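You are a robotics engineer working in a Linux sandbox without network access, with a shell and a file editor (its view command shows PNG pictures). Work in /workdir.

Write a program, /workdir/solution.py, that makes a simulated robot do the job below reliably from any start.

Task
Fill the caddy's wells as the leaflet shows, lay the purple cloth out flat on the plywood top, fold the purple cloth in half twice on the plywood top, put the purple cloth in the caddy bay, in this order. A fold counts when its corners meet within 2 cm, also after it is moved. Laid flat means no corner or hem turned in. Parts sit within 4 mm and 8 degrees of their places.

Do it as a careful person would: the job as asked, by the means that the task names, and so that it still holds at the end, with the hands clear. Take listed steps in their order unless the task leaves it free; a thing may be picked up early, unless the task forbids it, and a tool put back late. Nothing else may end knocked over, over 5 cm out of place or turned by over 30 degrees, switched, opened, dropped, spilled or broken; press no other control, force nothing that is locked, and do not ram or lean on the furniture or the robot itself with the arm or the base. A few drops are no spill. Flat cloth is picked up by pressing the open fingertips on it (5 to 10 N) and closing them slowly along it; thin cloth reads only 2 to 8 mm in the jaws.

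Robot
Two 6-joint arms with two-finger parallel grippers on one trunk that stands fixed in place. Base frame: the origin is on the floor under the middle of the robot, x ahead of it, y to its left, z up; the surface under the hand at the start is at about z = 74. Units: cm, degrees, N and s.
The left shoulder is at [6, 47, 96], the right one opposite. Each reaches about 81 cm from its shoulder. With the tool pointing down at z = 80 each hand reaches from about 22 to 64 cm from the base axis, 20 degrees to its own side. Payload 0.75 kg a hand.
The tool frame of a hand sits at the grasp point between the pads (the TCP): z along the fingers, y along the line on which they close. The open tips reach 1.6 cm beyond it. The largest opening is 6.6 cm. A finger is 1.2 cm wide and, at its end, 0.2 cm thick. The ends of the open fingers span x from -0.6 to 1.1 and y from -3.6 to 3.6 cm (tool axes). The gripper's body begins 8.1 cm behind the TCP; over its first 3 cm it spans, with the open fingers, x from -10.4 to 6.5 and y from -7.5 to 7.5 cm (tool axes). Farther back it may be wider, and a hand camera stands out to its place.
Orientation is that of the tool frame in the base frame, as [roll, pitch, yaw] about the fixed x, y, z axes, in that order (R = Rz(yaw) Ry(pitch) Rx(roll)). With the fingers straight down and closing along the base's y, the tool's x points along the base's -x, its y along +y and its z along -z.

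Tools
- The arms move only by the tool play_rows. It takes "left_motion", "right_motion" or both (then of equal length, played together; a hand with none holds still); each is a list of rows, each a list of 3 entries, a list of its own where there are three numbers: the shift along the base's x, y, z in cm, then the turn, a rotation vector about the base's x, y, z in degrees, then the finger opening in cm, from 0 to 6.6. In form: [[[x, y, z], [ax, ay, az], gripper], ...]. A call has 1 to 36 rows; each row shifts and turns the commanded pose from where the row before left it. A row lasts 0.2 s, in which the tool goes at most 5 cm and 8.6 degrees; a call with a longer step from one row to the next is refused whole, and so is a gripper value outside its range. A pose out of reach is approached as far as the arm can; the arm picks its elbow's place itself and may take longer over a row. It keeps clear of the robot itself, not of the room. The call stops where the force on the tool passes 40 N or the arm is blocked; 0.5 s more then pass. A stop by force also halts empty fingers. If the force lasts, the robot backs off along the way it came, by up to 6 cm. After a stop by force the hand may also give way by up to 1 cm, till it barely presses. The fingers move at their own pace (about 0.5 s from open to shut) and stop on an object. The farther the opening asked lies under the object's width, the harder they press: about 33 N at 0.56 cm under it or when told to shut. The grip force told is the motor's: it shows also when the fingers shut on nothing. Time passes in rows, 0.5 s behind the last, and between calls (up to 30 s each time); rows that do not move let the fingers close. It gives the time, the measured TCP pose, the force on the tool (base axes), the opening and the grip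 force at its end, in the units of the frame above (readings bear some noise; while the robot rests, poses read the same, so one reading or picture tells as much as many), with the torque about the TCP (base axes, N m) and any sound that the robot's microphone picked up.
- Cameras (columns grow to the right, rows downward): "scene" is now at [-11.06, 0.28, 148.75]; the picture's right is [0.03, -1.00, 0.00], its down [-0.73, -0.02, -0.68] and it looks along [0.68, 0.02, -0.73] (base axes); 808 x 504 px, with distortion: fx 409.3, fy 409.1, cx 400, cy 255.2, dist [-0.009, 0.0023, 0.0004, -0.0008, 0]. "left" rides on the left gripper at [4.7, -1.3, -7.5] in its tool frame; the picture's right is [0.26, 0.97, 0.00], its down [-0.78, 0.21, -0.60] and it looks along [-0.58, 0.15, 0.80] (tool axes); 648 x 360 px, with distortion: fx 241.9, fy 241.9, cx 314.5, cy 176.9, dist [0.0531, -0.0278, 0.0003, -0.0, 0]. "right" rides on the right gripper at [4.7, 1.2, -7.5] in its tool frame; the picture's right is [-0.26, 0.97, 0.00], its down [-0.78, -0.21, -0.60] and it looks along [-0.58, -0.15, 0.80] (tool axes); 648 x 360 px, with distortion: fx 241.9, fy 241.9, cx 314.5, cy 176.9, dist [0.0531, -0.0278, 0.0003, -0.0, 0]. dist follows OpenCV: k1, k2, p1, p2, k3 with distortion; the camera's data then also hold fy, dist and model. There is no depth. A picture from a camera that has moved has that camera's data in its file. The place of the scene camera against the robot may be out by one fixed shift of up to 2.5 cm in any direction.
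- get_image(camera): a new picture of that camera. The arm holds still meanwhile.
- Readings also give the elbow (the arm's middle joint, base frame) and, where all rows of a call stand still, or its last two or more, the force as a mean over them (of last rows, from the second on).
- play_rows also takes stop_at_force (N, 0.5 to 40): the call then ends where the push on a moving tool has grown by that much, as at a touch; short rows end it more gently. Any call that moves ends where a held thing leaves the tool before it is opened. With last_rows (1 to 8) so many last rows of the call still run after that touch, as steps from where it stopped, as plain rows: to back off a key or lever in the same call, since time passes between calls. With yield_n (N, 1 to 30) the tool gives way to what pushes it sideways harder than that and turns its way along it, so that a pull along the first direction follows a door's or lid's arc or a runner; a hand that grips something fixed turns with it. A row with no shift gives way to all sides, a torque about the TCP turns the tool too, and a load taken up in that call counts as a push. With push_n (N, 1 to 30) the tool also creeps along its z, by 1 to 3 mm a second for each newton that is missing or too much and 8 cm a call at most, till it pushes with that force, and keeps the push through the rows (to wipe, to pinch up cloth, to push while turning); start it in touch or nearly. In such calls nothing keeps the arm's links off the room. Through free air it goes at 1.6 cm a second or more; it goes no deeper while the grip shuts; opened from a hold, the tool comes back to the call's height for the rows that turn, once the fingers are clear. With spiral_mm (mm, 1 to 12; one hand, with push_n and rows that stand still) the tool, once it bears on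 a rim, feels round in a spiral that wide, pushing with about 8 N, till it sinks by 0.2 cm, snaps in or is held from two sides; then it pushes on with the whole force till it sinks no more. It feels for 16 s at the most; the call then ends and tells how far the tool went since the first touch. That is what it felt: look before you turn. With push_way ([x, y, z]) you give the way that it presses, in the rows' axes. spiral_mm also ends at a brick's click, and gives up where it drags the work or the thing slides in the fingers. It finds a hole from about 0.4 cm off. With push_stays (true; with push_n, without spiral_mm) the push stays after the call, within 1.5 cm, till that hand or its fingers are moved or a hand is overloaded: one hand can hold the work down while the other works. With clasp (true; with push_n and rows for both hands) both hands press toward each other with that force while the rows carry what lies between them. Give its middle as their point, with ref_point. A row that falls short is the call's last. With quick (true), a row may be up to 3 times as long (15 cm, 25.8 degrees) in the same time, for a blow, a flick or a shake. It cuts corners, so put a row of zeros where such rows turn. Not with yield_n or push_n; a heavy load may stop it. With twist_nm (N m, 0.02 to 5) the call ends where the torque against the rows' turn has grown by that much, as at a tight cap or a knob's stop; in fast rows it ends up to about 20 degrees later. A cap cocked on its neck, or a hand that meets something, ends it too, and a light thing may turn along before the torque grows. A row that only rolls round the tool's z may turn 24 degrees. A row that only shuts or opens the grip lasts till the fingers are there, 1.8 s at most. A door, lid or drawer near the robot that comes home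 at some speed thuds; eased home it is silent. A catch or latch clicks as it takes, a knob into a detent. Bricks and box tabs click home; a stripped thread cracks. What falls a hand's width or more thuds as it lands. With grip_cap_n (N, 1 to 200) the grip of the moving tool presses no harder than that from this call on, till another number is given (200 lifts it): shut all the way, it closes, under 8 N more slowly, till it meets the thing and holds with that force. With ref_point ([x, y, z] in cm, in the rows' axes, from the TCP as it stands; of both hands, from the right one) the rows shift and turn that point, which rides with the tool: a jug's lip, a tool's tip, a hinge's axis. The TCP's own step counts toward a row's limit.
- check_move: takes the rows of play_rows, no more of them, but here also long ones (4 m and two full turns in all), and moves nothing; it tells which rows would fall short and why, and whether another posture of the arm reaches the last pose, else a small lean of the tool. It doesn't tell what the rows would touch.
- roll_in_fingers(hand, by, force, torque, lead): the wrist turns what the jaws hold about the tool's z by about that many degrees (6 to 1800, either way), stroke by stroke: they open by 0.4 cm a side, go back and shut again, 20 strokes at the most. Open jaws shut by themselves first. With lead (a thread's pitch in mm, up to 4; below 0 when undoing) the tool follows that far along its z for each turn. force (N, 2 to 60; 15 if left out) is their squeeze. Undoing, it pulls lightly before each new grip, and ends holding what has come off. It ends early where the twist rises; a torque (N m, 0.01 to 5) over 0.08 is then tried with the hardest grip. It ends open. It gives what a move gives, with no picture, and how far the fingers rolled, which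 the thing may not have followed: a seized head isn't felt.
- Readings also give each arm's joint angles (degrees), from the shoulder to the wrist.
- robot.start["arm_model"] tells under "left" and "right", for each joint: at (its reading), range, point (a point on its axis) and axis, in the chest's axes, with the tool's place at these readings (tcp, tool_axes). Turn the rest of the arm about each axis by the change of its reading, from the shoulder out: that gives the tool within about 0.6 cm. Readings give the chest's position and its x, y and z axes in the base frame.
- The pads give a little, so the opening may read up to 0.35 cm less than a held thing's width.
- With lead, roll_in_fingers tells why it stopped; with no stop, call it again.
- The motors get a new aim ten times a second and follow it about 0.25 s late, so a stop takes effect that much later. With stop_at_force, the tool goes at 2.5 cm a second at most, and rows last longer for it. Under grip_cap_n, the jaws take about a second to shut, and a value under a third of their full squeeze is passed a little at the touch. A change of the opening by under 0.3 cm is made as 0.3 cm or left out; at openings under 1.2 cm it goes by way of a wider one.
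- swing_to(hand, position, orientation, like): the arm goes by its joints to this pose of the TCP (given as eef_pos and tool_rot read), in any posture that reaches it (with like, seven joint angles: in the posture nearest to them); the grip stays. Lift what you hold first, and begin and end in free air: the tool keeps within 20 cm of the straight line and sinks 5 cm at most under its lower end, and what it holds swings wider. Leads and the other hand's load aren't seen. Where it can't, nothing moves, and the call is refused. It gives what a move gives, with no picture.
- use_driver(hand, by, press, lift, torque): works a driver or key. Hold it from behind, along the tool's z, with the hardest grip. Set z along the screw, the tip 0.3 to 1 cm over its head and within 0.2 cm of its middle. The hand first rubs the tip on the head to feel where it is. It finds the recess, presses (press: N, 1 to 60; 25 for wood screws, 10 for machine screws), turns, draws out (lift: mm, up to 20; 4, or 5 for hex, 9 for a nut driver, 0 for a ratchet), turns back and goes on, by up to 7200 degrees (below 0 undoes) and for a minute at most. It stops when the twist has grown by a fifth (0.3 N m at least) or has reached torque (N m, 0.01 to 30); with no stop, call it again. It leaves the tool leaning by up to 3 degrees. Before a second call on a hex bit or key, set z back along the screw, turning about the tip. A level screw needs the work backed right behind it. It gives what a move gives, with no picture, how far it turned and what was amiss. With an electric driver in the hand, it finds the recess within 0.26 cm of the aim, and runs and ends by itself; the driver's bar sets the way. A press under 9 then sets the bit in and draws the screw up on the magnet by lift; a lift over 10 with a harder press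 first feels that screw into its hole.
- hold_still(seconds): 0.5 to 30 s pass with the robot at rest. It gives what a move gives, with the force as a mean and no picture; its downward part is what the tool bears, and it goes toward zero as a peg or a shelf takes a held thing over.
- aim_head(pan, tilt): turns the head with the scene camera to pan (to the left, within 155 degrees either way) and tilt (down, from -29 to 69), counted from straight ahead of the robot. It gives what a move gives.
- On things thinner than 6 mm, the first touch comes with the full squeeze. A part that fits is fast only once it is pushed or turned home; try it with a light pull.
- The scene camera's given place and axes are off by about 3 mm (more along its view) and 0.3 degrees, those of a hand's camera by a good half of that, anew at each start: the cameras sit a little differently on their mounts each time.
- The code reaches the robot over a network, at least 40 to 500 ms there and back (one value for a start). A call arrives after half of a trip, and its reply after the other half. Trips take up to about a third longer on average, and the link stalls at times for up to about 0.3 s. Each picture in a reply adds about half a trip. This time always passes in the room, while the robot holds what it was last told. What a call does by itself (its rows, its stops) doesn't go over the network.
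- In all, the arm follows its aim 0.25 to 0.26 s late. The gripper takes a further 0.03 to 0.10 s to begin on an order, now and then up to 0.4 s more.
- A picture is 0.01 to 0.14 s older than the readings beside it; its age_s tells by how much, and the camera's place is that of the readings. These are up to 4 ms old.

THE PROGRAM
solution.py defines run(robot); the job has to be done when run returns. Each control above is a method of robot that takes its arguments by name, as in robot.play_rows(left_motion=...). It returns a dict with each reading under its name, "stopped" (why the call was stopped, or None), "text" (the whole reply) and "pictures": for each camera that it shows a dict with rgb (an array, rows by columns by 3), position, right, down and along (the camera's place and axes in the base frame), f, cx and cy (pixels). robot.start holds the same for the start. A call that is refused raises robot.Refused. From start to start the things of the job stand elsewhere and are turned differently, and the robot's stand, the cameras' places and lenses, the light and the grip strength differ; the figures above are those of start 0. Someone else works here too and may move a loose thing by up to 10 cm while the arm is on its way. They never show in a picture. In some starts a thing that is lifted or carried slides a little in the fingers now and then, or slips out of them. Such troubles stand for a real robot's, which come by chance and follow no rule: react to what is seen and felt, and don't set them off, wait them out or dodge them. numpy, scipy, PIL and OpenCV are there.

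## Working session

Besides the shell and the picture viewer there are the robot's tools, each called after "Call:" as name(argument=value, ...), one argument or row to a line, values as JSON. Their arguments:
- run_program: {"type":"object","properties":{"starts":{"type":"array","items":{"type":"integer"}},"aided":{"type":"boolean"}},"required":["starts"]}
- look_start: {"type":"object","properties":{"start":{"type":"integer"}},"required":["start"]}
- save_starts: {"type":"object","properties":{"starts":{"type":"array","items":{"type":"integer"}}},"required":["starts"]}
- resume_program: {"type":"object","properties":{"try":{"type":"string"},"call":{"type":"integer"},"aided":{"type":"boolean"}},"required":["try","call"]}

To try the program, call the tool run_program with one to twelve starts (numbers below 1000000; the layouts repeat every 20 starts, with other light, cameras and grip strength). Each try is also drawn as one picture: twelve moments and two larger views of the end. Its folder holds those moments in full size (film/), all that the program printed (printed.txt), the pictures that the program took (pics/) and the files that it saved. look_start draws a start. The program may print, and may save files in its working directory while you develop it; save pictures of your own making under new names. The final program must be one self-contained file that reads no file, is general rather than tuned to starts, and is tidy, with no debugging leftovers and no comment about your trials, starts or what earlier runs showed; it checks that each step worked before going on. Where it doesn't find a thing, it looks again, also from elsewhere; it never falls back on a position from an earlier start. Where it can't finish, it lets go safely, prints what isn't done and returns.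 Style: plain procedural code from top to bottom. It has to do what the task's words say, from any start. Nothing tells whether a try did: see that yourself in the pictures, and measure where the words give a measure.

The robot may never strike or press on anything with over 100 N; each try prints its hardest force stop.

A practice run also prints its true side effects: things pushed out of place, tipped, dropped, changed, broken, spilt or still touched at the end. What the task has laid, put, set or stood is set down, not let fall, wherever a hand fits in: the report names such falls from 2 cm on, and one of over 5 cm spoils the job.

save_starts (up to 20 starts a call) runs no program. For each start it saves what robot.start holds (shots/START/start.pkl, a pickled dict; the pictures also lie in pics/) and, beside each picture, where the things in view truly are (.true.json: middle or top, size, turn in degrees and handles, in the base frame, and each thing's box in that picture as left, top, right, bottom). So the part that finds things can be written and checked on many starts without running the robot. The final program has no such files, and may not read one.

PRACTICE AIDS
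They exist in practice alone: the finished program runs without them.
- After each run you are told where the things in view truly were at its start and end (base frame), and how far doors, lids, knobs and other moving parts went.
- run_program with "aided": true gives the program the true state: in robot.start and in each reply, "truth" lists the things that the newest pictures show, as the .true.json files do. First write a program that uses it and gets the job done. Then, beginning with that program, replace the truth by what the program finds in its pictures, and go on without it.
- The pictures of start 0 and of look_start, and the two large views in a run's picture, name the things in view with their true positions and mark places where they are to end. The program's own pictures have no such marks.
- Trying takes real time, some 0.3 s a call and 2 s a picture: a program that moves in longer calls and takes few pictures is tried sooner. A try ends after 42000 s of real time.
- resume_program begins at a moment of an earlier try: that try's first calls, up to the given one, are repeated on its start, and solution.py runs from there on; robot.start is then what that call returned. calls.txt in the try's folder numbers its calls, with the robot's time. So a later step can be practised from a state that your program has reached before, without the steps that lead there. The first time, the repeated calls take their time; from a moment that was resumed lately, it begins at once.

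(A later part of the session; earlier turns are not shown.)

```bash
cd /workdir && cat src/flatten.py
```

```text
# ------------------------------------------------- laying the cloth out flat

# Drawn along the top, the cloth rolls off the flaps that lie under its trailing side by this share of the way.
UNROLLING = 0.38
HOLD_INSET, ROOM_SIZE = 2.5, (100, 130)
ROOM_CORNER = np.array([0.0, -30.0])
CORNER_REACH, BLUNTEST, CURL_OPENING, FARTHEST_PUSH = 20.9, 0.9, 3.0, 61.5


def as_complex(points):
    return np.asarray(points, float) @ [1, 1j]


def room_maps(job, keep_in_view=True):
    """Over a grid of the top: by how much each place is out of bounds for the cloth, and for the fingers that draw it."""
    points = lattice(range(ROOM_SIZE[0]), range(ROOM_SIZE[1]), [0]) + at_height(ROOM_CORNER, job["table"])
    hidden = 0 if keep_in_view else job["top"][:, 0].min() + 2.5 - near_edge(job)
    edge, leaflet = inside_top(job, points + [hidden, 0, 0]), leaflet_distance(job, points)
    caddy = box_distance(caddy_local(job, points)[:, :2], -np.array(CADDY_HALF), CADDY_HALF)
    reach = np.linalg.norm((points - SHOULDER["left"])[:, :2], axis=1)
    parts = box_distance(caddy_local(job, points)[:, :2], (BAY_END, -CADDY_HALF[1]), CADDY_HALF)
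    for_cloth = np.max([0.5 - edge, 1.5 - caddy, 2.5 - leaflet], 0)
    for_fingers = np.max([4.5 - edge, 4 - caddy, 7 - parts, 7 - leaflet, reach - 65, 25 - reach, NEAREST_X - points[:, 0]], 0)
    return [np.maximum(excess, 0).reshape(ROOM_SIZE) for excess in (for_cloth, for_fingers)]


def excess_at(room, places):
    x, y = places.real - ROOM_CORNER[0] + 0.5, places.imag - ROOM_CORNER[1] + 0.5
    return room[np.clip(x.astype(int), 0, ROOM_SIZE[0] - 1), np.clip(y.astype(int), 0, ROOM_SIZE[1] - 1)]


def holds_on(outline):
    """Places near the cloth's rim for a finger, and for every fifth degree sixteen of them that would push little cloth ahead."""
    places = outline - HOLD_INSET * normals_of(outline, 8)
    places = np.vstack([places[::3]] + [tip["xy"] + direction(tip["inward"]) * HOLD_INSET / math.sin(math.radians(max(tip["angle"], 50) / 2))
                                        for tip in tips_of(outline) for _ in range(3)])
    places = places[depths_in(outline, places) > HOLD_INSET - 0.5]
    ways = np.array([direction(way) for way in range(0, 360, 5)])
    ahead = depths_in(outline[::4], (places[:, None] + 7.5 * ways).reshape(-1, 2)).reshape(-1, len(ways))
    pushed = ndimage.maximum_filter1d(ahead, 17, mode="wrap")
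    table = []
    for way, excess in zip(ways, pushed.T):
        fit = np.flatnonzero(excess <= max(0, excess.min()))
        fit = fit[np.argsort(places[fit] @ turned(way, 90))]
        table.append(fit[np.linspace(0, len(fit) - 1, 16).round().astype(int)])
    return places, np.array(table)


def cloth_model(job, outline, was_flat, within=1.2):
    """The cloth as the planner sees it: rim points with their normals and what they lack, and holds, all from its middle.

    The robot's platform hides the near strip of the top; a cloth that was flat is taken to be so there."""
    seen = (outline[:, 0] > PLATFORM[1][0] + 6) | (inside_top(job, outline) > 1.2)
    squares = squares_for(outline, seen)
    lacks = np.array([ndimage.uniform_filter1d(lacks_of(outline, *square), 3, mode="wrap") for square in squares])
    lack = np.where(lacks.max(0) > np.where(seen, within, 12 if was_flat else 2), lacks.max(0), 0)
    if not lack.any():
        corners = box_corners(*squares[0], (CLOTH_SIDE, CLOTH_SIDE))
        outline = np.linspace(corners, np.roll(corners, -1, 0), 120, endpoint=False, axis=1).reshape(-1, 2)
        lack, lacks = np.zeros(len(outline)), np.zeros((1, len(outline)))
    middle = middle_of(outline)
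    rank = 10 * lack + np.linalg.norm(outline - middle, axis=1)
    picks = [group[np.argmax(rank[group])] for group in np.array_split(np.arange(len(outline)), 30)]
    places, table = holds_on(outline)
    rim, normal, holds = as_complex(outline[picks] - middle), as_complex(normals_of(outline)[picks]), as_complex(places - middle)
    under = (rim - holds[:, None]) / normal
    over_flap = np.abs(under - np.clip(under.real, 0, lacks[0, picks])) < 1.8
    pinned = (over_flap & (lacks[0, picks] > 2)) @ ((normal[:, None] / normal).real > 0.7)
    return {"middle": as_complex(middle), "square": squares[0], "lacks": lack, "rim": rim, "normal": normal, "lack": lack[picks],
            "holds": holds, "table": table, "beside": np.argmin(np.abs(under), 1), "unrolling": UNROLLING * np.where(pinned, 0.3, 1),
            "spread": 11.5 * (area_of(outline) / CLOTH_SIDE ** 2) ** 0.25}


def tried_slides(cloth, rooms, goal, period, plans):
    """The cost of each plan of three slides (heading against the cloth, choice of hold, length), and each slide's ends and spin."""
    count = len(plans)
    middle, spin = np.full(count, cloth["middle"]), np.ones(count, complex)
    opened, cost, ends = np.zeros((count, len(cloth["rim"]))), np.zeros(count), []
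    wanted = np.where(cloth["lack"] > 0, 1.2 * cloth["lack"] + 1.2, 0)
    for weight, (way, choice, length) in zip((1, 1, 2), plans.transpose(1, 2, 0)):
        index = cloth["table"][np.round(way / 5).astype(int) % 72, np.clip(choice * 16, 0, 15).astype(int)]
        length = np.where(length > 2, length, 0)
        rim = cloth["rim"] + cloth["normal"] * np.minimum(opened, cloth["lack"])
        hold = cloth["holds"][index] + (rim - cloth["rim"])[np.arange(count), cloth["beside"][index]]
        pull, start = spin * np.exp(1j * np.radians(way)), middle + spin * hold
        off, first, travel = np.angle(spin * hold / pull), spin, 0
        for share in (1 / 3, 2 / 3, 1):
            before, facing = middle[:, None] + spin[:, None] * rim, spin[:, None] * cloth["normal"]
            swung = 2 * np.arctan(np.tan(off / 2) * np.exp(-share * length * np.abs(hold) / (np.abs(hold) ** 2 + cloth["spread"] ** 2)))
            finger, spin = start + pull * length * share, first * np.exp(1j * (swung - off))
            middle = finger - spin * hold
            after = middle[:, None] + spin[:, None] * rim
            travel = travel - ((after - before) * facing.conj()).real
            outside = excess_at(rooms[0], after).max(1)
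            cost += 0.15 * outside + 0.15 * outside ** 2 + 10 * (length > 0) * excess_at(rooms[1], finger)
        opened += cloth["unrolling"][index] * np.maximum(travel - 3, 0)
        left = np.sqrt(np.maximum(wanted - opened, 0)).sum(1)
        astray = (np.abs(middle + spin * (as_complex(cloth["square"][0]) - cloth["middle"]) - as_complex(goal[0]))
                  + 0.3 * np.abs(wrap(cloth["square"][1] + np.degrees(np.angle(spin)) - goal[1], period)))
        stretched = np.maximum(np.abs(finger - as_complex(SHOULDER["left"][:2])) - FARTHEST_PUSH, 0)
        cost += (length > 0) * (0.5 + 0.02 * length + 10 * excess_at(rooms[1], start) + 10 * stretched)
        cost += weight * (left + 0.02 * astray) if wanted.any() else astray * (0.1 if weight == 1 else 1.0)
        ends.append(np.c_[start, finger, spin])
    return cost + 1000 * (plans[:, 0, 2] <= 2), ends


def best_slide(job, cloth, goal, period=90):
    """Start, end and spin of the first slide of the best plan, which is bred from random ones."""
    rooms, chance = room_maps(job, cloth["lacks"].any()), np.random.default_rng(int(10 * job["time"]))
    plans = chance.random((15000, 3, 3)) * [360, 1, 40] - [0, 0, 4]
    plans[::2, 2, 2] = plans[::4, 1, 2] = 0
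    for width in (1.0, 1.0, 0.7, 0.7, 0.5, 0.3, 0.2, 0.1):
        parents = plans[np.argsort(tried_slides(cloth, rooms, goal, period, plans)[0])[:int(30 + 400 * width)]]
        plans = parents[chance.integers(len(parents), size=5000)]
        plans += chance.normal(size=plans.shape) * [20, 0.25, 5] * width * (chance.random((5000, 3, 1)) < 0.7)
        fresh = chance.random((5000, 3)) < 0.15 * width
        plans[fresh] = chance.random((fresh.sum(), 3)) * [360, 1, 40] - [0, 0, 4]
        plans = np.vstack([parents, plans])
    cost, ends = tried_slides(cloth, rooms, goal, period, plans)
    job["plan"] = [e[np.argmin(cost)] for e in ends]  # DEV
    note("plan", cost.min(), [e.round(0).tolist() for e in job["plan"]])
    start, end, spin = ends[0][np.argmin(cost)]
    return np.array([start.real, start.imag]), np.array([end.real, end.imag]), np.angle(spin, deg=True)


def closer_tip(job, tip):
    """The tip of the cloth as the left hand's camera sees it; None if there is none near its place."""
    rot = pinch_rot(job, "left", tip["xy"], tip["inward"], range(0, 360, 30))[1]
    outline, seen, _ = close_outline(job, "left", tip["xy"], 21, rot)
    tips = [(np.linalg.norm(near["xy"] - tip["xy"]) + abs(wrap(near["inward"] - tip["inward"])) / 20 + near["angle"] / 50, near)
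            for near in (tips_of(outline, 3, 150) if seen.any() else []) if seen[near["index"]]]
    cost, near = min(tips, key=lambda choice: choice[0], default=(np.inf, None))
    note("closer", cost, near and near["xy"] - tip["xy"])
    return near if cost < 12 else None


def pinch_tip(job, tip):
    """Pinch the cloth just inside a tip, wider and farther in each time. Gives the hand's orientation if it holds, else None."""
    inward = direction(tip["inward"])
    cost, rot = pinch_rot(job, "left", tip["xy"] + 3 * inward, tip["inward"], range(0, 360, 15))
    for opening in (4.6, 5.6, FULL_OPEN) if cost < 90 else ():
        pose = tip_pose(job, tip["xy"] + inward * (opening / 2 + 0.6), 0, rot)
        move(job, "left", [raised(pose, 4), raised(pose, 0.2)], opening, step=3)
        if gather(job, ["left"], 6):
            return rot
        move(job, "left", [raised(pose, 3)])
    move(job, "left", [raised(aimed_pose(job, "left"), 6)], FULL_OPEN)
    return None


def hang_and_lay(job, tip):
    """Lift the cloth by a tip till it hangs free, and draw it out on the top with its flaps underneath. Gives where the tip was left."""
    tip = closer_tip(job, tip)
    rot = None if tip is None else pinch_tip(job, tip)
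    if rot is None:
        return None
    azimuth = wrap(180 + heading(-rot[:, 0]) - tip["inward"])
    way = direction(0 if abs(azimuth) <= 90 else 180)
    laying = tool_rot(wrap(azimuth, 180))
    middle = np.array([np.clip(job["top"][:, 0].min() + 24, 47, 53), job["top"][:, 1].max() - 15])
    path = [reaching_pose(job, "left", fingertips(job, "left")[:2], 16, rot)]
    path += [reaching_pose(job, "left", middle + way * far, height, laying) for far, height in ((-23.5, 39), (-4.5, 21), (14.5, 3), (17.5, 1))]
    note("lay", way, middle, [round(joint_margin(joints_at(job, "left", *p))) for p in path])
    held = carry(job, {"left": path}, step=4.2)
    let_go(job, ["left"], way, 3.5)
    return middle + 17.5 * way if held else None


def best_tip(job, outline, last, aside):
    """The tip to lift the cloth by: sharp, within reach, and far from where it was last held or else from its middle.

    With aside, it is the one farthest from the cloth's longest chord instead."""
    anchor = middle_of(outline) - 3 if last is None else last
    room, tips = room_maps(job)[1], tips_of(outline, bluntest=175)
    first = outline[np.argmax(np.linalg.norm(outline - middle_of(outline), axis=1))]
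    across = turned(unit(outline[np.argmax(np.linalg.norm(outline - first, axis=1))] - first), 90)
    return max(tips, key=lambda tip: (2 * abs((tip["xy"] - first) @ across) if aside else np.linalg.norm(tip["xy"] - anchor))
               - tip["angle"] / 20 - 3 * excess_at(room, as_complex([tip["xy"] + 3 * direction(tip["inward"])]))[0])


def tuck_of(outline, cloth, aim):
    """Of the stretches of the rim that are turned in, the one that faces most nearly toward aim: its heading, middle and width."""
    normals, ways, lacks = as_complex(normals_of(outline)), np.arange(0, 360, 3), cloth["lacks"]
    shares = np.exp(-(wrap(np.angle(normals, deg=True) - ways[:, None]) / 15) ** 2) * lacks ** 2
    weights = shares.sum(1)
    peaks = np.flatnonzero((weights == ndimage.maximum_filter1d(weights, 15, mode="wrap")) & (weights > 0.4 * weights.max()))
    share = shares[peaks[np.argmin(np.abs(wrap(ways[peaks] - aim)))]]
    facing, middle = np.angle(share @ normals, deg=True), middle_of(outline)
    far = np.average(outline - middle, 0, share) @ direction(facing)
    return facing, middle + far * direction(facing), lacks[share > 0.2 * share.max()].max()


def corner_of(outline, cloth, aim):
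    """Of the corners of the cloth's square, the one that points most nearly toward aim: its heading, place and no width."""
    middle, yaw = cloth["square"]
    facing = aim + wrap(yaw + 45 - aim, 90)
    return facing, middle + CORNER_REACH * direction(facing), 0.0


def bring_to_edge(job, outline, part_of, aim):
    """Slide the cloth till the part of its rim that now faces toward aim faces the top's left edge from near by.

    Gives that part's heading, place and width, and the outline; or None."""
    x = max(near_edge(job) + 23, 45)
    goal = np.array([x, left_edge(job, x) - 5])
    for _ in range(10):
        cloth = cloth_model(job, outline, False, 0.8)
        if part_of is tuck_of and not cloth["lack"].any():
            break
        aim, place, width = part_of(outline, cloth, aim)
        note("tuck", aim, place, width, "goal", goal)
        if abs(wrap(aim - 90)) < 22 and np.linalg.norm(place - goal) < 6.5:
            return aim, place, width, outline
        start, end, spin = best_slide(job, dict(cloth, lack=0 * cloth["lack"], square=(place, aim)), (goal, 90), 360)
        slide(job, start, end)
        aim, outline = aim + spin, look_at_cloth(job)
        if outline is None:
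            break
        _see(job, area_of(outline) / 900, 0, -1)  # DEV
    return None


def open_over_edge(job, outline, aim):
    """Push a tucked stretch of the rim over the top's left edge, let it drop open there, and draw the cloth back."""
    brought = bring_to_edge(job, outline, tuck_of, aim)
    if brought is not None:
        aim, place, width, outline = brought
        start = place - direction(aim) * (np.clip(width, 2, 7) + 6.1)
        end = np.array([place[0], left_edge(job, place[0]) - 2.3])
        shove(job, start, aim - 90, wrap(90 - aim), end, np.clip(width - 1, 4, 6))
        opposite = end - [0, np.max((start - outline) @ direction(aim)) - 4]
        slide(job, opposite, opposite - [0, 20])


def corner_view(job, corner, azimuths):
    """The handiest pose from which the left hand's camera sees a corner aslant, looking along one of these azimuths; or None."""
    views = []
    for azimuth in azimuths:
        for distance, tilt in ((23, 22), (29, 22), (35, 22), (29, 32)):
            pose = viewing_pose(job, "left", at_height(corner, job["table"]), distance, tool_rot(azimuth, tilt))
            q = joints_at(job, "left", *pose)
            if joint_margin(q) > 2 and q[2] < 143 and clearance(job, pose[0] + hand_points(FULL_OPEN) @ pose[1].T).min() > 2.5:
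                views.append((distance + 0.3 * tilt + 0.05 * np.abs(q - job["left"]["q"]).max(), pose))
    return min(views, key=lambda view: view[0], default=(0, None))[1]


def meeting_of_hems(points, corner, inward):
    """Where the two hems meet, of which these points show the straight parts, and the direction into the cloth there; or None."""
    for width in (2.5, 0.8):
        starts, ways = [], []
        for along in (inward - 45, inward + 45):
            local = turned(points - corner, -along)
            local = local[(np.abs(local[:, 1]) < width) & (local[:, 0] > 4.3) & (local[:, 0] < 13)]
            if len(local) < 10:
                return None
            middle = local.mean(0)
            slope = (local[:, 0] - middle[0]) @ local[:, 1] / (np.sum((local[:, 0] - middle[0]) ** 2) + 10)
            starts.append(corner + turned(middle, along))
            ways.append(turned(unit([1, slope]), along))
        corner = starts[0] + ways[0] * np.linalg.solve(np.c_[ways[0], -ways[1]], starts[1] - starts[0])[0]
        inward = heading(ways[0] + ways[1])
    return corner, inward


def look_at_corner(job, corner, inward, turns):
    """Look at a corner, turned by one of these angles from its inward direction.

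    Gives where its hems meet, the direction inward, how far the tip falls short of there, and the picture; or None."""
    pose = corner_view(job, corner + 2 * direction(inward), inward + np.array(turns))
    if pose is None:
        return None
    cross_to(job, "left", pose, FULL_OPEN, rest=2)
    resync(job, ["left"])
    outline, seen, cam = outline_in_hand(job, "left")
    met = meeting_of_hems(outline[seen], corner, inward)
    if met is None:
        return None
    gaps = np.linalg.norm(outline - met[0], axis=1)
    note("corner", met[0], met[1], "short", gaps.min(), "view", wrap(heading(-pose[1][:, 0]) - inward), seen[np.argmin(gaps)]); _corner_truth(job, met[0])
    return (*met, gaps.min(), cam) if seen[np.argmin(gaps)] else None


def corner_faults(job, square, passed, bluntest):
    """Look at the corners from outside or from the side, where a raised tip falls short like one that is turned in.

    Gives the heading of the first such corner, or None; and the headings of those that have passed, now or before."""
    middle, yaw = square
    facings = sorted(yaw + 45 + 90 * np.arange(4), key=lambda facing: abs(wrap(facing - 90)))
    passed = [facing for facing in facings if any(abs(wrap(facing - old)) < 45 for old in passed)]
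    for facing in facings:
        corner = middle + CORNER_REACH * direction(facing)
        on_top = min(corner[0] - near_edge(job), inside_top(job, corner)) > -2
        sight = look_at_corner(job, corner, facing + 180, range(-90, 91, 15)) if on_top and facing not in passed else None
        if sight and sight[2] > bluntest:
            return facing, passed
        passed += [facing] * bool(sight)
    return None, passed


def curl_down(job, x, edge):
    """Draw the corner that hangs over the top's edge back with one fingertip, while the other bends it down along the top's side."""
    rot = rot_x(-18) @ tool_rot(0)
    poses = [(np.array([x, edge + out, job["table"] + high]) - rot @ (TIP + [0, CURL_OPENING / 2, 0]), rot)
             for out, high in ((-2.5, 6), (-2, 1), (1, 0.3), (1, -0.7))]
    cross_to(job, "left", poses[0], CURL_OPENING, rest=2)
    resync(job, ["left"])
    move(job, "left", poses[1:2], step=2)
    arrive(job, {"left": poses[2]}, 0.25, 2, step=1)
    move(job, "left", poses[3:], step=0.5)
    stroke(job, ["left"], 6, CURL_OPENING, [0, -1.0, 0])
    _curling(job, edge)  # DEV
    stroke(job, ["left"], 6, FULL_OPEN, rot[:, 1] * (CURL_OPENING - FULL_OPEN) / 2 - [0, 0.7, 0])
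    _curling(job, edge)  # DEV
    pose = aimed_pose(job, "left")
    move(job, "left", [(pose[0] + [0, 1, 2], rot), raised(pose, 8)], rest=2)
    resync(job, ["left"])


def dress_corner(job, outline, aim):
    """Take the crease out of the corner that points toward aim by bending it back over the top's left edge. Gives whether it got there."""
    brought = bring_to_edge(job, outline, corner_of, aim)
    sight = brought and look_at_corner(job, brought[1], brought[0] + 180, (180, 165, 195))
    if sight:
        corner, inward, _, cam = sight
        edge = edge_in_hand(job, cam, corner[0], 3)
        end = np.array([corner[0], edge - 2.3])
        shove(job, corner + 9.3 * direction(inward), wrap(inward + 90), wrap(-90 - inward), end, 2.3)
        curl_down(job, corner[0], edge)
        opposite = end - [0, 2 * CORNER_REACH - 11]
        slide(job, opposite, opposite - [0, 12])
    return brought is not None


def only_corners_lack(outline, cloth):
    corners = box_corners(*cloth["square"], (CLOTH_SIDE, CLOTH_SIDE))
    lacking = outline[cloth["lacks"] > 0] if cloth["lacks"].any() else corners
    return cloth["lacks"].max() < 3.5 and np.linalg.norm(lacking[:, None] - corners, axis=2).min(1).max() < 8


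def lay_flat(job, goal):
    """Open the cloth out and bring it to where it can be folded. Gives its middle and yaw there, or None."""
    least, idle, lays, last, lack, cures, dressings, passed, leeway = np.inf, 0, 0, None, np.inf, 0, 0, [], 9
    for _ in range(70):
        if job["time"] > DEV_LIMIT: return None  # DEV
        outline = look_at_cloth(job)
        if outline is None:
            return None
        share = area_of(outline) / CLOTH_SIDE ** 2
        span = 2 * cv2.minEnclosingCircle(outline.astype(np.float32))[1]
        _see(job, share, span, idle)  # DEV
        stuck = idle >= (2 if share < 0.55 else 3 if share < 0.76 else 7)
        if stuck or share < 0.28 or (0 <= lays < 3 and share < 0.55 and span < 37):
            last = hang_and_lay(job, best_tip(job, outline, last, stuck and share < 0.6))
            least, idle, lays, lack, cures, passed = np.inf, 0, max(lays, 0) + 1, np.inf, 0, []
            continue
        cloth = cloth_model(job, outline, lack == 0, 1.6 if lack == 0 else min(1.1 + 0.12 * cures, 1.35))
        if lack == 0 and cloth["lack"].any():
            passed = []
        if dressings < 6 and only_corners_lack(outline, cloth):
            facing, passed = corner_faults(job, cloth["square"], passed, BLUNTEST + 0.1 * dressings)
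            note("FAULT", facing, passed)
            if facing is not None:
                passed = [old + 90 - facing for old in passed] * dress_corner(job, outline, facing)
                least, idle, lack, dressings = np.inf, 0, np.inf, dressings + 1
                continue
            if len(passed) == 4:
                cloth = cloth_model(job, outline, True, 1.8)
        lack = np.sqrt(cloth["lack"]).sum()
        note("lack", lack, cloth["lack"].max(), cloth["square"])
        if lack == 0:
            note("place", cloth["square"][0] - goal[0], cloth["square"][1], place_cost(job, *cloth["square"]), goal[2], leeway)
            if place_cost(job, *cloth["square"]) < goal[2] + leeway:
                return cloth["square"]
            leeway = min(leeway + 2, 25)
        idle = 0 if lack < (0.88 if share > 0.6 else 0.94) * least or lack == 0 else idle + 1
        least, lays, last = min(least, lack), -1, None
        if idle >= (1 if cures else 2) and share > 0.76 and cloth["lack"].max() < (10.5 if share > 0.82 else 6.5):
            open_over_edge(job, outline, -90 if cures else 90)
            cures, passed = cures + 1, []
        else:
            start, end, spin = best_slide(job, cloth, goal)
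            slide(job, start, end)
            passed = [old + spin for old in passed if lack == 0]
    return None
```

```bash
cd /workdir && cat src/fold.py src/touch.py src/clothsee.py
```

```text
# --------------------------------------------------------- folding the cloth

# A cloth pinched on its line of symmetry hangs folded in half, and stays so when it is drawn out along the top.
HALF = CLOTH_SIDE / 2
SIDES = {"left": 1, "right": -1}
# The way of the fingertips in such a lay: how far short of its end, and how high.
LAYING = ((23.5, 16.6), (22.5, 14.3), (13, 11.6), (8, 7.6), (3.2, 3.5), (1.2, 1.9), (0, 0.9))
# A narrow pinch raises a single sharp ridge. A pressing hand tips forward, so the pinch is set a little beyond the middle.
PINCH_OPENING, PINCH_LEAD = 4.1, 0.15


def hem_pinches(job, middle, yaw):
    """For each hand the cost and the orientation of a pinch at the middle of the hem on its side."""
    return {hand: pinch_rot(job, hand, middle + direction(yaw + 90) * side * (HALF - 1.5), yaw + 90, (0, -8, 8, -16))
            for hand, side in SIDES.items()}


def place_cost(job, middle, yaw):
    corners = np.c_[box_corners(middle, yaw, (CLOTH_SIDE, CLOTH_SIDE)), [job["table"]] * 4]
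    hem = np.linspace(corners[2], corners[3], 12)
    return (sum(cost for cost, _ in hem_pinches(job, middle, yaw).values()) + 0.3 * abs(yaw)
            + 3 * max(0, near_edge(job) - corners[:, 0].min()) ** 2 + 0.5 * max(0, job["top"][:, 0].min() + 1 - corners[:, 0].min())
            + 20 * max(0, 1 - caddy_distance(job, hem).min()))


def folding_place(job):
    """The middle and yaw at which the flat cloth is best reached by both hands, with a little room for error, and its cost."""
    first = np.array([near_edge(job) - 1, caddy_point(job["caddy"], 0, CADDY_HALF[1], 0)[1]]) + HALF
    costs = {(x, y): place_cost(job, first + (x, y), 0) for x in range(-1, 11) for y in range(1, 8)}
    spots = [(np.mean([costs[x + dx, y + dy] for dx in (-1, 0, 1) for dy in (-1, 0, 1)]), x, y) for x in range(10) for y in range(2, 7)]
    _, x, y = min(spots)
    return first + (x, y), 0.0, costs[x, y]


def edge_along(points, axis, expected, across, span):
    """Where on an axis an edge lies, read within span of a place across it, from the points nearest to that; nan if it isn't seen."""
    off = np.abs(points[:, 1 - axis] - across)
    near = np.flatnonzero((np.abs(points[:, axis] - expected) < 2.0) & (off < span))
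    return np.median(points[near[np.argsort(off[near])[:32]], axis]) if len(near) >= 8 else np.nan


def hem_middle(job, hand, middle, yaw, rot):
    """The place for this hand's pinch, between the near and the far hem as its own camera sees them; None if it doesn't."""
    side = SIDES[hand]
    outline, seen, _ = close_outline(job, hand, middle + direction(yaw + 90) * (1.5 + side * 11.5), 28, rot)
    points = turned(outline[seen] - middle, -yaw)
    near, far = (edge_along(points, 0, end * (HALF - 0.3), side * 12, 16) for end in (-1, 1))
    hems = np.array([edge_along(points, 1, side * HALF, end * 6, 6) for end in (-1, 1)])
    note("hem", hand, near, far, hems, "width", far - near)
    if not (np.isfinite(far - near) and np.isfinite(hems).any()):
        return None
    return middle + turned([(near + far) / 2 + PINCH_LEAD, np.nanmean(hems) - side * (1.2 + 1.2 * abs(rot[2, 0]))], yaw)


def pinch_hems(job, middle, yaw, rots):
    """Pinch the middles of the left and the right hem. Gives the two places, or None."""
    spots = {hand: hem_middle(job, hand, middle, yaw, rots[hand]) for hand in ("right", "left")}
    if any(spot is None for spot in spots.values()):
        return None
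    _spots(job, spots)  # DEV
    empty, places = list(HANDS), {}
    for force in (10, 16):
        touch_down(job, {hand: tip_pose(job, spots[hand], 0, rots[hand]) for hand in empty}, PINCH_OPENING, 0.12)
        gather(job, empty, force)
        _flaps(job, "gathered 1", HANDS, yaw)  # DEV
        places |= {hand: (spots[hand] + fingertips(job, hand)[:2]) / 2 for hand in empty}
        lift_off(job, {hand: tip_pose(job, places[hand], 1.5, rots[hand]) for hand in empty})
        _flaps(job, "tent 1", HANDS, yaw)  # DEV
        empty = [hand for hand in HANDS if not holds_cloth(job, [hand])]
        if not empty:
            return places
    let_go(job, HANDS, np.zeros(2), FULL_OPEN)
    return None


def fold_once(job, middle, yaw):
    """Fold the flat cloth in half with both hands. Gives whether they held it to the end."""
    rots = {hand: rot for hand, (_, rot) in hem_pinches(job, middle, yaw).items()}
    park(job, "left")
    spots = pinch_hems(job, middle, yaw, rots)
    held = spots is not None
    if held:
        line = spots["left"] - spots["right"]
        centre, half = (spots["left"] + spots["right"]) / 2, np.linalg.norm(line) / 2 + 0.15
        end = np.array([max(NEAREST_X + 1.5 + abs(rots["right"][2, 0]), near_edge(job) + 1.5), centre[1] + 1])
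        stops = [(centre, heading(line), LAYING[0][1])] + [(end + [short, 0], 90, height) for short, height in LAYING]
        paths = {hand: [reaching_pose(job, hand, xy + side * half * direction(along), height, rot_z(along - heading(line)) @ rots[hand])
                        for xy, along, height in stops] for hand, side in SIDES.items()}
        held = carry(job, {hand: path[:3] for hand, path in paths.items()}, step=2.8, rest=1)
        _flaps(job, "hang 1", HANDS, 0)  # DEV
        held = held and carry(job, {hand: path[3:] for hand, path in paths.items()}, step=2.2, rest=1)
        _flaps(job, "laid 1", HANDS, 0)  # DEV
        let_go(job, HANDS, 0.8 * direction(180), 2.0)
    park(job, "right")
    return held


# ------------------------------------------------------ touching the cloth

THINNEST_HOLD, NEAREST_X, SHOVE_OPENING = 0.08, 27.0, 4.0
DOWNWARD = [0, 0, -1]


def fingertips(job, hand):
    pos, rot = tool_pose(job, hand)
    return pos + rot @ TIP


def holds_cloth(job, hands):
    return all(job[hand]["opening"] > THINNEST_HOLD for hand in hands)


def tip_pose(job, xy, height, rot):
    """The pose with the fingertips' lower edge at this height over the top."""
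    return at_height(xy, job["table"] + height + 0.5 * abs(rot[2, 0])) - rot @ TIP, rot


def reaching_pose(job, hand, xy, height, rot):
    """The same, with the tool leaning to or from the shoulder as far as the arm's reach demands."""
    axis = np.cross(at_height(unit(xy - SHOULDER[hand][:2]), 0), UP)
    best = (-np.inf,)
    for lean in sorted(range(-30, 88, 3), key=abs):
        pose = tip_pose(job, xy, height, rot_vec(axis * lean) @ rot)
        best = max(best, (joint_margin(joints_at(job, hand, *pose)), pose), key=lambda choice: choice[0])
        if best[0] > 1:
            break
    return best[1]


def awkwardness(job, hand, pose, opening):
    """Grows as a pose on the top gets near the joints' bounds, or the hand near anything but the cloth."""
    q = joints_at(job, hand, *pose)
    if joint_margin(q) < -2:
        return 200 - joint_margin(q)
    points = pose[0] + hand_points(opening) @ pose[1].T
    body = points[-len(BODY_POINTS):]
    room = min(clearance(job, points).min(), caddy_distance(job, points).min(),
               np.maximum(body[:, 2] - job["table"], -inside_top(job, body)).min() - 1)
    return (0.03 * abs(q[5]) + 15 * max(0, 0.5 - joint_margin(q)) + 60 * max(0, 0.8 - room)
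            + 4 * max(0, PLATFORM[1][0] - points[:, 0].min()))


def pinch_rot(job, hand, xy, azimuth, swings=(0,)):
    """The cost and the orientation of the best pinch at xy; it raises a ridge along azimuth, or one of the swings from it."""
    best = (np.inf,)
    for cost, swing, tilt in sorted((0.6 * abs(wrap(swing, 180)) + 0.5 * abs(tilt), swing, tilt)
                                    for swing in swings for tilt in range(-32, 41, 4)):
        if cost < best[0]:
            rot = tool_rot(azimuth + swing, tilt)
            best = min(best, (cost + awkwardness(job, hand, tip_pose(job, xy, 0, rot), FULL_OPEN), rot), key=lambda choice: choice[0])
    return best


def touch_down(job, poses, opening, tolerance):
    """Lower the open fingertips to just over these poses, again and again until they are true along their line of closing."""
    move_together(job, {hand: [raised(backed(pose, 2), 3)] for hand, pose in poses.items()}, dict.fromkeys(poses, opening), rest=1)
    aims = dict(poses)
    for _ in range(4):
        move_together(job, {hand: [raised(pose, 2), raised(pose, 0.6)] for hand, pose in aims.items()}, step=1.5, rest=2)
        misses = {hand: tool_pose(job, hand)[0] - pose[0] for hand, pose in poses.items()}
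        note("touch", [miss.round(2).tolist() for miss in misses.values()])
        if all(abs(misses[hand] @ pose[1][:, 1]) < tolerance and np.linalg.norm(misses[hand][:2]) < 4 * tolerance for hand, pose in poses.items()):
            break
        aims = {hand: (pos - 0.8 * misses[hand] * [1, 1, 0], rot) for hand, (pos, rot) in aims.items()}


def stroke(job, hands, force, goal, drift=(0, 0, 0)):
    """Press the fingertips on the cloth and open or close them slowly along it, while the hand goes on by drift. Gives why it stopped early, or None."""
    opening = job[hands[0]]["grip"]
    grips = np.linspace(opening, goal, 2 + int(abs(opening - goal)))[1:]
    rows = [(np.array(drift) / len(grips), np.zeros(3), grip) for grip in grips]
    return play_together(job, dict.fromkeys(hands, still_rows(opening, 1 + force // 2) + rows + still_rows(goal, 1)),
                         push_n=force, push_way=DOWNWARD, grip_cap_n=200)


def lift_off(job, poses):
    """A press leaves the hands told to be deeper than they are: raise them to these poses till that has run out."""
    for _ in range(4):
        move_together(job, {hand: [pose] for hand, pose in poses.items()}, step=2.5, rest=2)
        low = max(pose[0][2] - tool_pose(job, hand)[0][2] for hand, pose in poses.items())
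        note("lifted", [(tool_pose(job, hand)[0] - pose[0]).round(1).tolist() for hand, pose in poses.items()])
        resync(job, poses)
        if low < 0.7:
            break


def gather(job, hands, force):
    """Pinch up the cloth between the open fingertips. Gives whether they hold it."""
    if stroke(job, hands, force, 0.0):
        play_together(job, dict.fromkeys(hands, still_rows(0, 2)))
    note("gathered", [(fingertips(job, h).round(2).tolist(), job[h]["opening"], job[h]["force"].tolist()) for h in hands])
    return holds_cloth(job, hands)


def carry(job, paths, **options):
    """Move hands that hold the cloth, going on where only a part of it has slid out. Gives whether they still hold it."""
    for _ in range(4):
        if not move_together(job, paths, **options) or not holds_cloth(job, paths):
            break
        hand = next(iter(paths))
        places = np.array([pos for pos, _ in paths[hand]])
        far = np.linalg.norm(places - tool_pose(job, hand)[0], axis=1)
        near = int(np.argmin(far))
        passed = near + 1 < len(far) and far[near + 1] < np.linalg.norm(places[near + 1] - places[near])
        paths = {hand: path[near + passed:] for hand, path in paths.items()}
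    note("carried", [(fingertips(job, h).round(1).tolist(), job[h]["opening"]) for h in paths])
    return holds_cloth(job, paths)


def let_go(job, hands, way, opening):
    """Open the fingers a little and draw them off the cloth, upward and along way."""
    play_together(job, {hand: still_rows(opening, 2) for hand in hands})
    poses = {hand: aimed_pose(job, hand) for hand in hands}
    paths = {hand: [reaching_pose(job, hand, (pos + rot @ TIP)[:2] + way * far, (pos + rot @ TIP)[2] - job["table"] + high, rot)
                    for far, high in ((0.5, 2.2), (1.5, 5), (1.5, 10))] for hand, (pos, rot) in poses.items()}
    if move_together(job, paths, step=2.5):
        move_together(job, {hand: path[-1:] for hand, path in paths.items()}, step=2.5)


def slide(job, start, end, hand="left", height=0.1):
    """Press a hand's shut fingers on the cloth at start, where it is this high, and draw it along to end."""
    places = np.linspace(start, end, 4)
    paths = [[reaching_pose(job, hand, xy, height, tool_rot(azimuth)) for xy in places] for azimuth in range(-120, 121, 30)]
    path = min(paths, key=lambda poses: sum(awkwardness(job, hand, pose, 0) for pose in poses))
    cross_to(job, hand, reaching_pose(job, hand, start, height + 7, path[0][1]), 0)
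    move(job, hand, [raised(path[0], 2.5), path[0]], step=2.5)
    move(job, hand, [path[0]] * 2 + path, step=2.8, rest=1, push_n=6, push_way=DOWNWARD)
    note("slid", fingertips(job, hand) - at_height(end, job["table"]))
    pos, rot = aimed_pose(job, hand)
    move(job, hand, [reaching_pose(job, hand, (pos + rot @ TIP)[:2], height + higher, rot) for higher in (3, 9)])


def shove(job, start, yaw, swing, end, back=0.0):
    """Press the left hand's open fingertips on the cloth at start, turn it by swing and push it to end, and then back by so much."""
    azimuths = [yaw + 90 + flip + np.linspace(0, swing, 2 + int(abs(swing) / 40)) for flip in (0, -180)]
    paths = [[tip_pose(job, start, 0.3, tool_rot(azimuth)) for azimuth in turn] + [tip_pose(job, end, 0.3, tool_rot(turn[-1]))]
             for turn in azimuths]
    path = min(paths, key=lambda poses: sum(awkwardness(job, "left", pose, SHOVE_OPENING) for pose in poses))
    pressing = {"step": 2.2, "turn": 8.3, "rest": 2, "push_n": 12, "push_way": DOWNWARD}
    cross_to(job, "left", raised(path[0], 6), SHOVE_OPENING)
    move(job, "left", [raised(path[0], 2.5), path[0]], step=2.5, rest=1)
    goal = fingertips(job, "left")[:2] + end - start
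    move(job, "left", [path[0]] * 3 + path, **pressing)
    short = at_height(goal - fingertips(job, "left")[:2], 0)
    if abs(short[1]) > 0.2:
        pos, rot = aimed_pose(job, "left")
        move(job, "left", [(pos + short, rot)], **pressing)
    note("shoved", short, goal - fingertips(job, "left")[:2], vec_rot(tool_pose(job, "left")[1] @ path[-1][1].T))
    if back:
        _flaps(job, "over", ["left"], 0, True)  # DEV
        pos, rot = aimed_pose(job, "left")
        move(job, "left", [(pos - [0, back, 0], rot)], **pressing)
    pose = aimed_pose(job, "left")
    move(job, "left", [raised(pose, 3), raised(pose, 9)], rest=2)
    resync(job, ["left"])


# -------------------------------------------------------- seeing the cloth

CLOTH_SIDE = 30.0


def neutral_of(cam):
    """The camera's colour cast, read from the grey things in the picture."""
    values = tints(cam, 0)[::3, ::3].reshape(-1, 2)
    neutral = np.zeros(2)
    for width in (0.2, 0.12, 0.08):
        near = values[np.linalg.norm(values - neutral, axis=1) < width]
        if len(near) > 100:
            neutral = np.median(near, 0)
    return neutral.astype(np.float32)


def purple_mask(cam):
    """The pixels of the largest purple thing in the picture."""
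    red, blue = np.moveaxis(tints(cam, neutral_of(cam)), 2, 0)
    loose = cv2.morphologyEx(((blue > 0.08) & (red > 0.03)).astype(np.uint8), cv2.MORPH_OPEN, np.ones((2, 2), np.uint8))
    loose = np.roll(loose, (-1, -1), (0, 1)) | loose
    loose &= ((blue > 0.08) & (red > 0.03))
    count, labels = cv2.connectedComponents(cv2.morphologyEx(loose, cv2.MORPH_CLOSE, np.ones((3, 3), np.uint8)))
    sure = np.bincount(labels[(blue > 0.3) & (red > 0.14) & (red < blue + 0.15)], minlength=count)
    sure[0] = 0
    return ndimage.binary_fill_holes((sure > max(40, 0.15 * sure.max()))[labels]).astype(np.uint8)


def outline_of(cam, z):
    """The cloth's outline on the level plane z: points 0.25 cm apart, anticlockwise; None if it isn't in view."""
    smooth = cv2.GaussianBlur(cv2.resize(purple_mask(cam) * 255, None, fx=3, fy=3, interpolation=cv2.INTER_LINEAR), (0, 0), 1.2)
    contours, _ = cv2.findContours((smooth > 110).astype(np.uint8), cv2.RETR_EXTERNAL, cv2.CHAIN_APPROX_NONE)
    if not contours:
        return None
    points = on_plane(cam, (max(contours, key=cv2.contourArea)[:, 0] - 1) / 3, z)[:, :2]
    if cv2.contourArea(points.astype(np.float32), True) < 0:
        points = points[::-1]
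    points = ndimage.gaussian_filter1d(points, 1.5, axis=0, mode="wrap")
    along = np.r_[0, np.cumsum(np.linalg.norm(np.roll(points, -1, 0) - points, axis=1))]
    steps = np.arange(0, along[-1], 0.25)
    return np.stack([np.interp(steps, along[:-1], points[:, k], period=along[-1]) for k in (0, 1)], 1)


def area_of(outline):
    return cv2.contourArea(outline.astype(np.float32))


def middle_of(outline):
    moments = cv2.moments(outline.astype(np.float32))
    return np.array([moments["m10"], moments["m01"]]) / max(moments["m00"], 1e-6)


def tips_of(outline, arm=3.5, bluntest=142):
    """The outline's outward corners: place, opening angle and the direction into the cloth."""
    span = int(arm / 0.25)
    ahead, behind = np.roll(outline, -span, 0) - outline, np.roll(outline, span, 0) - outline
    angle = np.degrees(np.arctan2(ahead[:, 0] * behind[:, 1] - ahead[:, 1] * behind[:, 0], np.sum(ahead * behind, 1))) % 360
    found = np.flatnonzero((angle == ndimage.minimum_filter1d(angle, span + 1, mode="wrap")) & (angle < bluntest))
    return [{"xy": outline[k], "angle": float(angle[k]), "inward": heading(ahead[k]) + angle[k] / 2, "index": int(k)}
            for k in found]


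def squares_for(outline, seen):
    """Where the cloth would lie with its flaps opened, as middles and yaws: the likeliest first, then those nearly as likely."""
    tangent = np.roll(outline, -4, 0) - np.roll(outline, 4, 0)
    tangent /= np.maximum(np.linalg.norm(tangent, axis=1, keepdims=True), 1e-6)
    half, found = CLOTH_SIDE / 2, []
    for yaw in np.arange(-45, 45, 1.0):
        points, along = turned(outline, -yaw), np.abs(turned(tangent, -yaw))
        choices = []
        for values, slant in zip(points.T, along.T):
            shifts = np.array([values.min() + half, values.max() - half])[:, None] + np.outer([1, -1], np.arange(-0.2, 1.5, 0.1))
            beyond = np.abs(values - shifts[..., None]) - half
            on_hems = 0.25 * np.sum(np.exp(-(beyond / 0.7) ** 2) * (slant < 0.3) * seen - np.clip(beyond - 0.8, 0, 3), -1)
            choices.append([(merits.max(), tried[np.argmax(merits)]) for merits, tried in zip(on_hems, shifts)])
        found += [(a + b, yaw, x, y) for a, x in choices[0] for b, y in choices[1]]
    found.sort(reverse=True)
    return [(turned([x, y], yaw), yaw) for score, yaw, x, y in found
            if score > found[0][0] - 5 and not 0 < abs(wrap(yaw - found[0][1], 90)) < 5]


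def normals_of(outline, span=12):
    ahead = np.roll(outline, -span, 0) - np.roll(outline, span, 0)
    return turned(ahead / np.maximum(np.linalg.norm(ahead, axis=1, keepdims=True), 1e-6), -90)


def lacks_of(outline, middle, yaw):
    """How far each point of the outline has to move outward to get to this square's hems."""
    points, normals = turned(outline - middle, -yaw), turned(normals_of(outline), -yaw)
    return np.maximum(np.min((CLOTH_SIDE / 2 - np.sign(normals) * points) / np.maximum(np.abs(normals), 1e-3), 1), 0)


def depths_in(outline, points):
    contour = outline.astype(np.float32)
    return np.array([cv2.pointPolygonTest(contour, (float(x), float(y)), True) for x, y in points])


def look_at_cloth(job):
    """The cloth's outline as the head sees it with the hands out of the way; None if it isn't found."""
    rot = tool_rot(np.clip(heading(-aimed_pose(job, "left")[1][:, 0]), -60, 60))
    cross_to(job, "left", (PARK["left"] + [4, 0, -2], rot), rest=2)
    resync(job, ["left"])
    cam = scene_look(job)
    return outline_of(cam, job["table"] + 0.2)


def close_outline(job, hand, target, distance, rot):
    """The cloth's outline in the hand's camera, which looks at target; which of its points are true edges; and the picture."""
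    poses = [viewing_pose(job, hand, at_height(target, job["table"]), distance, tool_rot(heading(-rot[:, 0]), tilt))
             for tilt in sorted(range(-30, 41, 5), key=abs)]
    cross_to(job, hand, max(poses, key=lambda pose: min(joint_margin(joints_at(job, hand, *pose)), 2)), FULL_OPEN, rest=2)
    resync(job, [hand])
    return outline_in_hand(job, hand)


def outline_in_hand(job, hand):
    cam = hand_look(job, hand)
    outline = outline_of(cam, job["table"] + 0.2)
    if outline is None:
        return np.zeros((0, 2)), np.zeros(0, bool), cam
    cam["hidden"] = cv2.dilate(cam["hidden"], np.ones((7, 7), np.uint8))
    seen = visible(cam, project(cam, np.c_[outline, np.full(len(outline), job["table"] + 0.2)]))
    return outline, ndimage.minimum_filter1d(seen, 5, mode="wrap"), cam


def edge_in_hand(job, cam, x, covered):
    """The y of the top's left edge at x, as this picture shows it to both sides of the cloth, which may cover so much of each."""
    expected, offsets = left_edge(job, x), np.arange(-3, 3.01, 0.1)
    places = lattice(x + np.r_[-13:-covered:0.3, covered:16:0.3], expected + offsets, [job["table"]])
    pixels = project(cam, places).reshape(-1, len(offsets), 2)
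    pixels = pixels[visible(cam, pixels).all(1)]
    if len(pixels) < 8:
        note("edge unseen")
        return expected
    woodiness = np.median(sample(tints(cam, 0), pixels) @ unit(WOOD_TINT), 0)
    fall = -ndimage.gaussian_filter1d(woodiness, 2, order=1)[10:-10]
    note("edge", offsets[10 + np.argmax(fall)], fall.max(), len(pixels))
    return expected + offsets[10 + np.argmax(fall)] * (fall.max() > 0.012)
```

```bash
cd /workdir && cat src/dev.py exp_k8.py mk.sh; ls runs | tail -14; ls runs/044_start141 | head -30
```

```text
# DEV-ONLY
import pickle as _pickle, time as _time
_REC = []
_T0 = _time.time()
_LOG = [None]
DEV_LIMIT = 380


def note(*a):
    if _LOG[0] is None:
        _LOG[0] = open('log.txt', 'a')
    t = _REC[-1]['t'] if _REC else 0
    print('[%d %.0f %.0f]' % (len([r for r in _REC if r['name'] != 'start']), t, _time.time() - _T0),
          *[np.round(x, 2).tolist() if isinstance(x, (np.ndarray, float, np.floating)) else x for x in a], file=_LOG[0], flush=True)


class _Spy:
    def __init__(self, robot):
        self._r = robot
        self.start = robot.start
        self.Refused = robot.Refused
        self.truth = {}
        self._f = open('rec.pkl', 'wb')
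        self._keep('start', {}, robot.start)

    def _keep(self, name, k, r):
        d = {a: b for a, b in r.items() if a != 'pictures'}
        d['pictures'] = {c: {a: b for a, b in p.items() if a != 'rgb'} for c, p in (r.get('pictures') or {}).items()}
        rec = dict(name=name, args=k, reply=d, t=r.get('t', _REC[-1]['t'] if _REC else 0), real=_time.time() - _T0)
        for t in r.get('truth') or []:
            self.truth[t['name']] = t
        _REC.append(rec)
        _pickle.dump(rec, self._f)
        self._f.flush()

    def __getattr__(self, name):
        fn = getattr(self._r, name)

        def call(**k):
            r = fn(**k)
            self._keep(name, k, r)
            return r
        return call


_NAMES = {'tin': 'wax tin', 'blue': 'pocket lube can', 'green': 'tyre sealant bottle', 'red': 'chrome polish bottle', 'teal': 'visor spray bottle', 'orange': 'touch-up paint bottle', 'white': 'spare bulb case'}


def _shift(job):
    if 'shift' not in job:
        T = job['robot'].truth
        if 'care kit caddy' not in T: return np.zeros(3)
        job['shift'] = job['caddy']['pos'] - at_height(T['care kit caddy']['centre'], 74)
    return job['shift']


def part_error(job, name, pos, rot):
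    t = job['robot'].truth.get(_NAMES[name])
    if not t: return None
    return (pos + rot[:, 2] * PARTS[name][-1][2] / 2 - _shift(job) - t['centre']).round(2).tolist(), t['tilt'], round(wrap(heading(rot[:, 0]) - t['yaw'] - 90, part_symmetry(name) or 1e-3))


def well_error(job, name):
    T = job['robot'].truth
    if _NAMES[name] not in T or 'care kit caddy' not in T: return None
    t, c = T[_NAMES[name]], T['care kit caddy']
    local = rot_z(-c['yaw'] - 90) @ (np.array(t['centre']) - c['centre']) - [*WELLS[name][0], PARTS[name][-1][2] / 2 - 1.1]
    return local.round(2).tolist(), t['tilt'], round(wrap(t['yaw'] - c['yaw'], part_symmetry(name) or 1e-3)), 'caddy', c['centre'][:2], c['yaw']


_LAYOUTS = {0: [45.9, 27.6], 1: [45.6, 29.3], 2: [45.5, 37.0], 3: [39.1, 26.7], 4: [45.1, 33.6], 5: [37.9, 32.3], 6: [42.4, 11.0], 7: [36.8, 22.0], 8: [52.5, 27.5], 9: [46.6, 23.2], 10: [47.3, 30.5], 11: [46.6, 36.1], 12: [46.9, 21.9], 13: [53.2, 22.3], 14: [48.6, 28.3], 15: [36.0, 13.9], 16: [48.1, 30.4], 17: [47.9, 20.8], 18: [43.3, 26.2], 19: [51.8, 28.7]}


def _layout(job):
    t = job['robot'].truth.get('purple cloth')
    return min(_LAYOUTS, key=lambda k: np.linalg.norm(np.subtract(_LAYOUTS[k], t['centre'][:2]))) if t else 0


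def _corners(job):
    t = job['robot'].truth.get('purple cloth')
    return None if not t else np.array(t['own_corners']) + _shift(job)


def _see(job, share, span, idle):
    c = _corners(job)
    if c is None: return note('SEE', share, span, idle)
    t = job['robot'].truth['purple cloth']
    note('SEE', share, span, idle, 'open', t['lies_open'], 'top', t['top_z'], c.round(1), 'sides', np.linalg.norm(c - np.roll(c, 1, 0), axis=1).round(1))


def _spots(job, spots):
    c = _corners(job)
    if c is None: return
    for h, s in spots.items():
        d = np.linalg.norm(c[:, :2] - s, axis=1)
        note('SPOT', h, s, 'to corners', d.round(2))


def _gaps(job, tag):
    c = _corners(job)
    if c is None: return
    note('GAPS', tag, [round(float(np.linalg.norm(c[i] - c[j])), 1) for i, j in ((0, 1), (2, 3), (0, 3), (1, 2), (0, 2), (1, 3))], c.round(1), 'top', job['robot'].truth['purple cloth']['top_z'])


def _peek(job, tag, hands=()):
    for h in hands: hand_look(job, h)
    scene_look(job)
    _gaps(job, tag)
    note('PEEK', tag, [(h, fingertips(job, h).round(1).tolist(), job[h]['opening']) for h in HANDS])


def _closeups(job, hand, xy, yaw, tag):
    rot = pinch_rot(job, hand, xy, yaw, range(0, 360, 15))[1]
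    close_outline(job, hand, xy, 22, rot)
    _gaps(job, tag)


def _flaps(job, tag, hands, yaw, look=False):
    if look:
        for h in hands: hand_look(job, h)
        scene_look(job)
    c = _corners(job)
    if c is None: return
    for h in hands:
        tip = fingertips(job, h)
        local = np.c_[turned(c[:, :2] - tip[:2], -yaw), c[:, 2] - 74.1]
        near = np.argsort(np.linalg.norm(local[:, :2], axis=1))[:2] if len(hands) > 1 else range(4)
        note('FLAPS', tag, h, 'tip', tip.round(1), 'hold', job[h]['opening'], ' '.join('%s%s' % ('ABCD'[k], local[k].round(1).tolist()) for k in sorted(near)), 'top', job['robot'].truth['purple cloth']['top_z'])


def _corner_truth(job, xy):
    c = _corners(job)
    if c is None: return
    k = np.argmin(np.linalg.norm(c[:, :2] - xy, axis=1))
    note('   true', 'ABCD'[k], 'off %.2f high %.1f' % (np.linalg.norm(c[k, :2] - xy), c[k, 2] - 74.1), c[k, :2] - xy)


def _curling(job, edge):
    hand_look(job, 'left')
    c = _corners(job)
    pos, rot = tool_pose(job, 'left')
    outer = pos + rot @ (TIP + [0, job['left']['opening'] / 2, 0])
    note('CURLING outer', outer - [0, edge, 74], 'force', job['left']['force'], 'corner', c is not None and c[np.argmax(c[:, 1])] - [outer[0], edge, 74.1],
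         'edge err', job['robot'].truth and edge - _shift(job)[1] - job['robot'].truth.get('plywood top', {'top': [0, np.nan]})['top'][1] - 65)


DEV_LIMIT = 1400


def _variant(job):
    note('LAYOUT', _layout(job))
    return dict(skip=False, across=2.5 if _layout(job) % 2 else 1.8)
#!/bin/sh
# mk.sh exp.py : dev build
cd /workdir
cat $(for m in $(cat src/ORDER); do echo src/$m.py; done) src/dev.py "$@" > solution.py && python3 -m py_compile solution.py && wc -l solution.py
042_start131
043_start115
044_start140
044_start141
044_start142
044_start143
044_start144
044_start145
044_start146
044_start147
044_start148
044_start149
044_start150
044_start151
calls.txt
film
film.png
log.txt
pics
printed.txt
rec.pkl
solution.py
```

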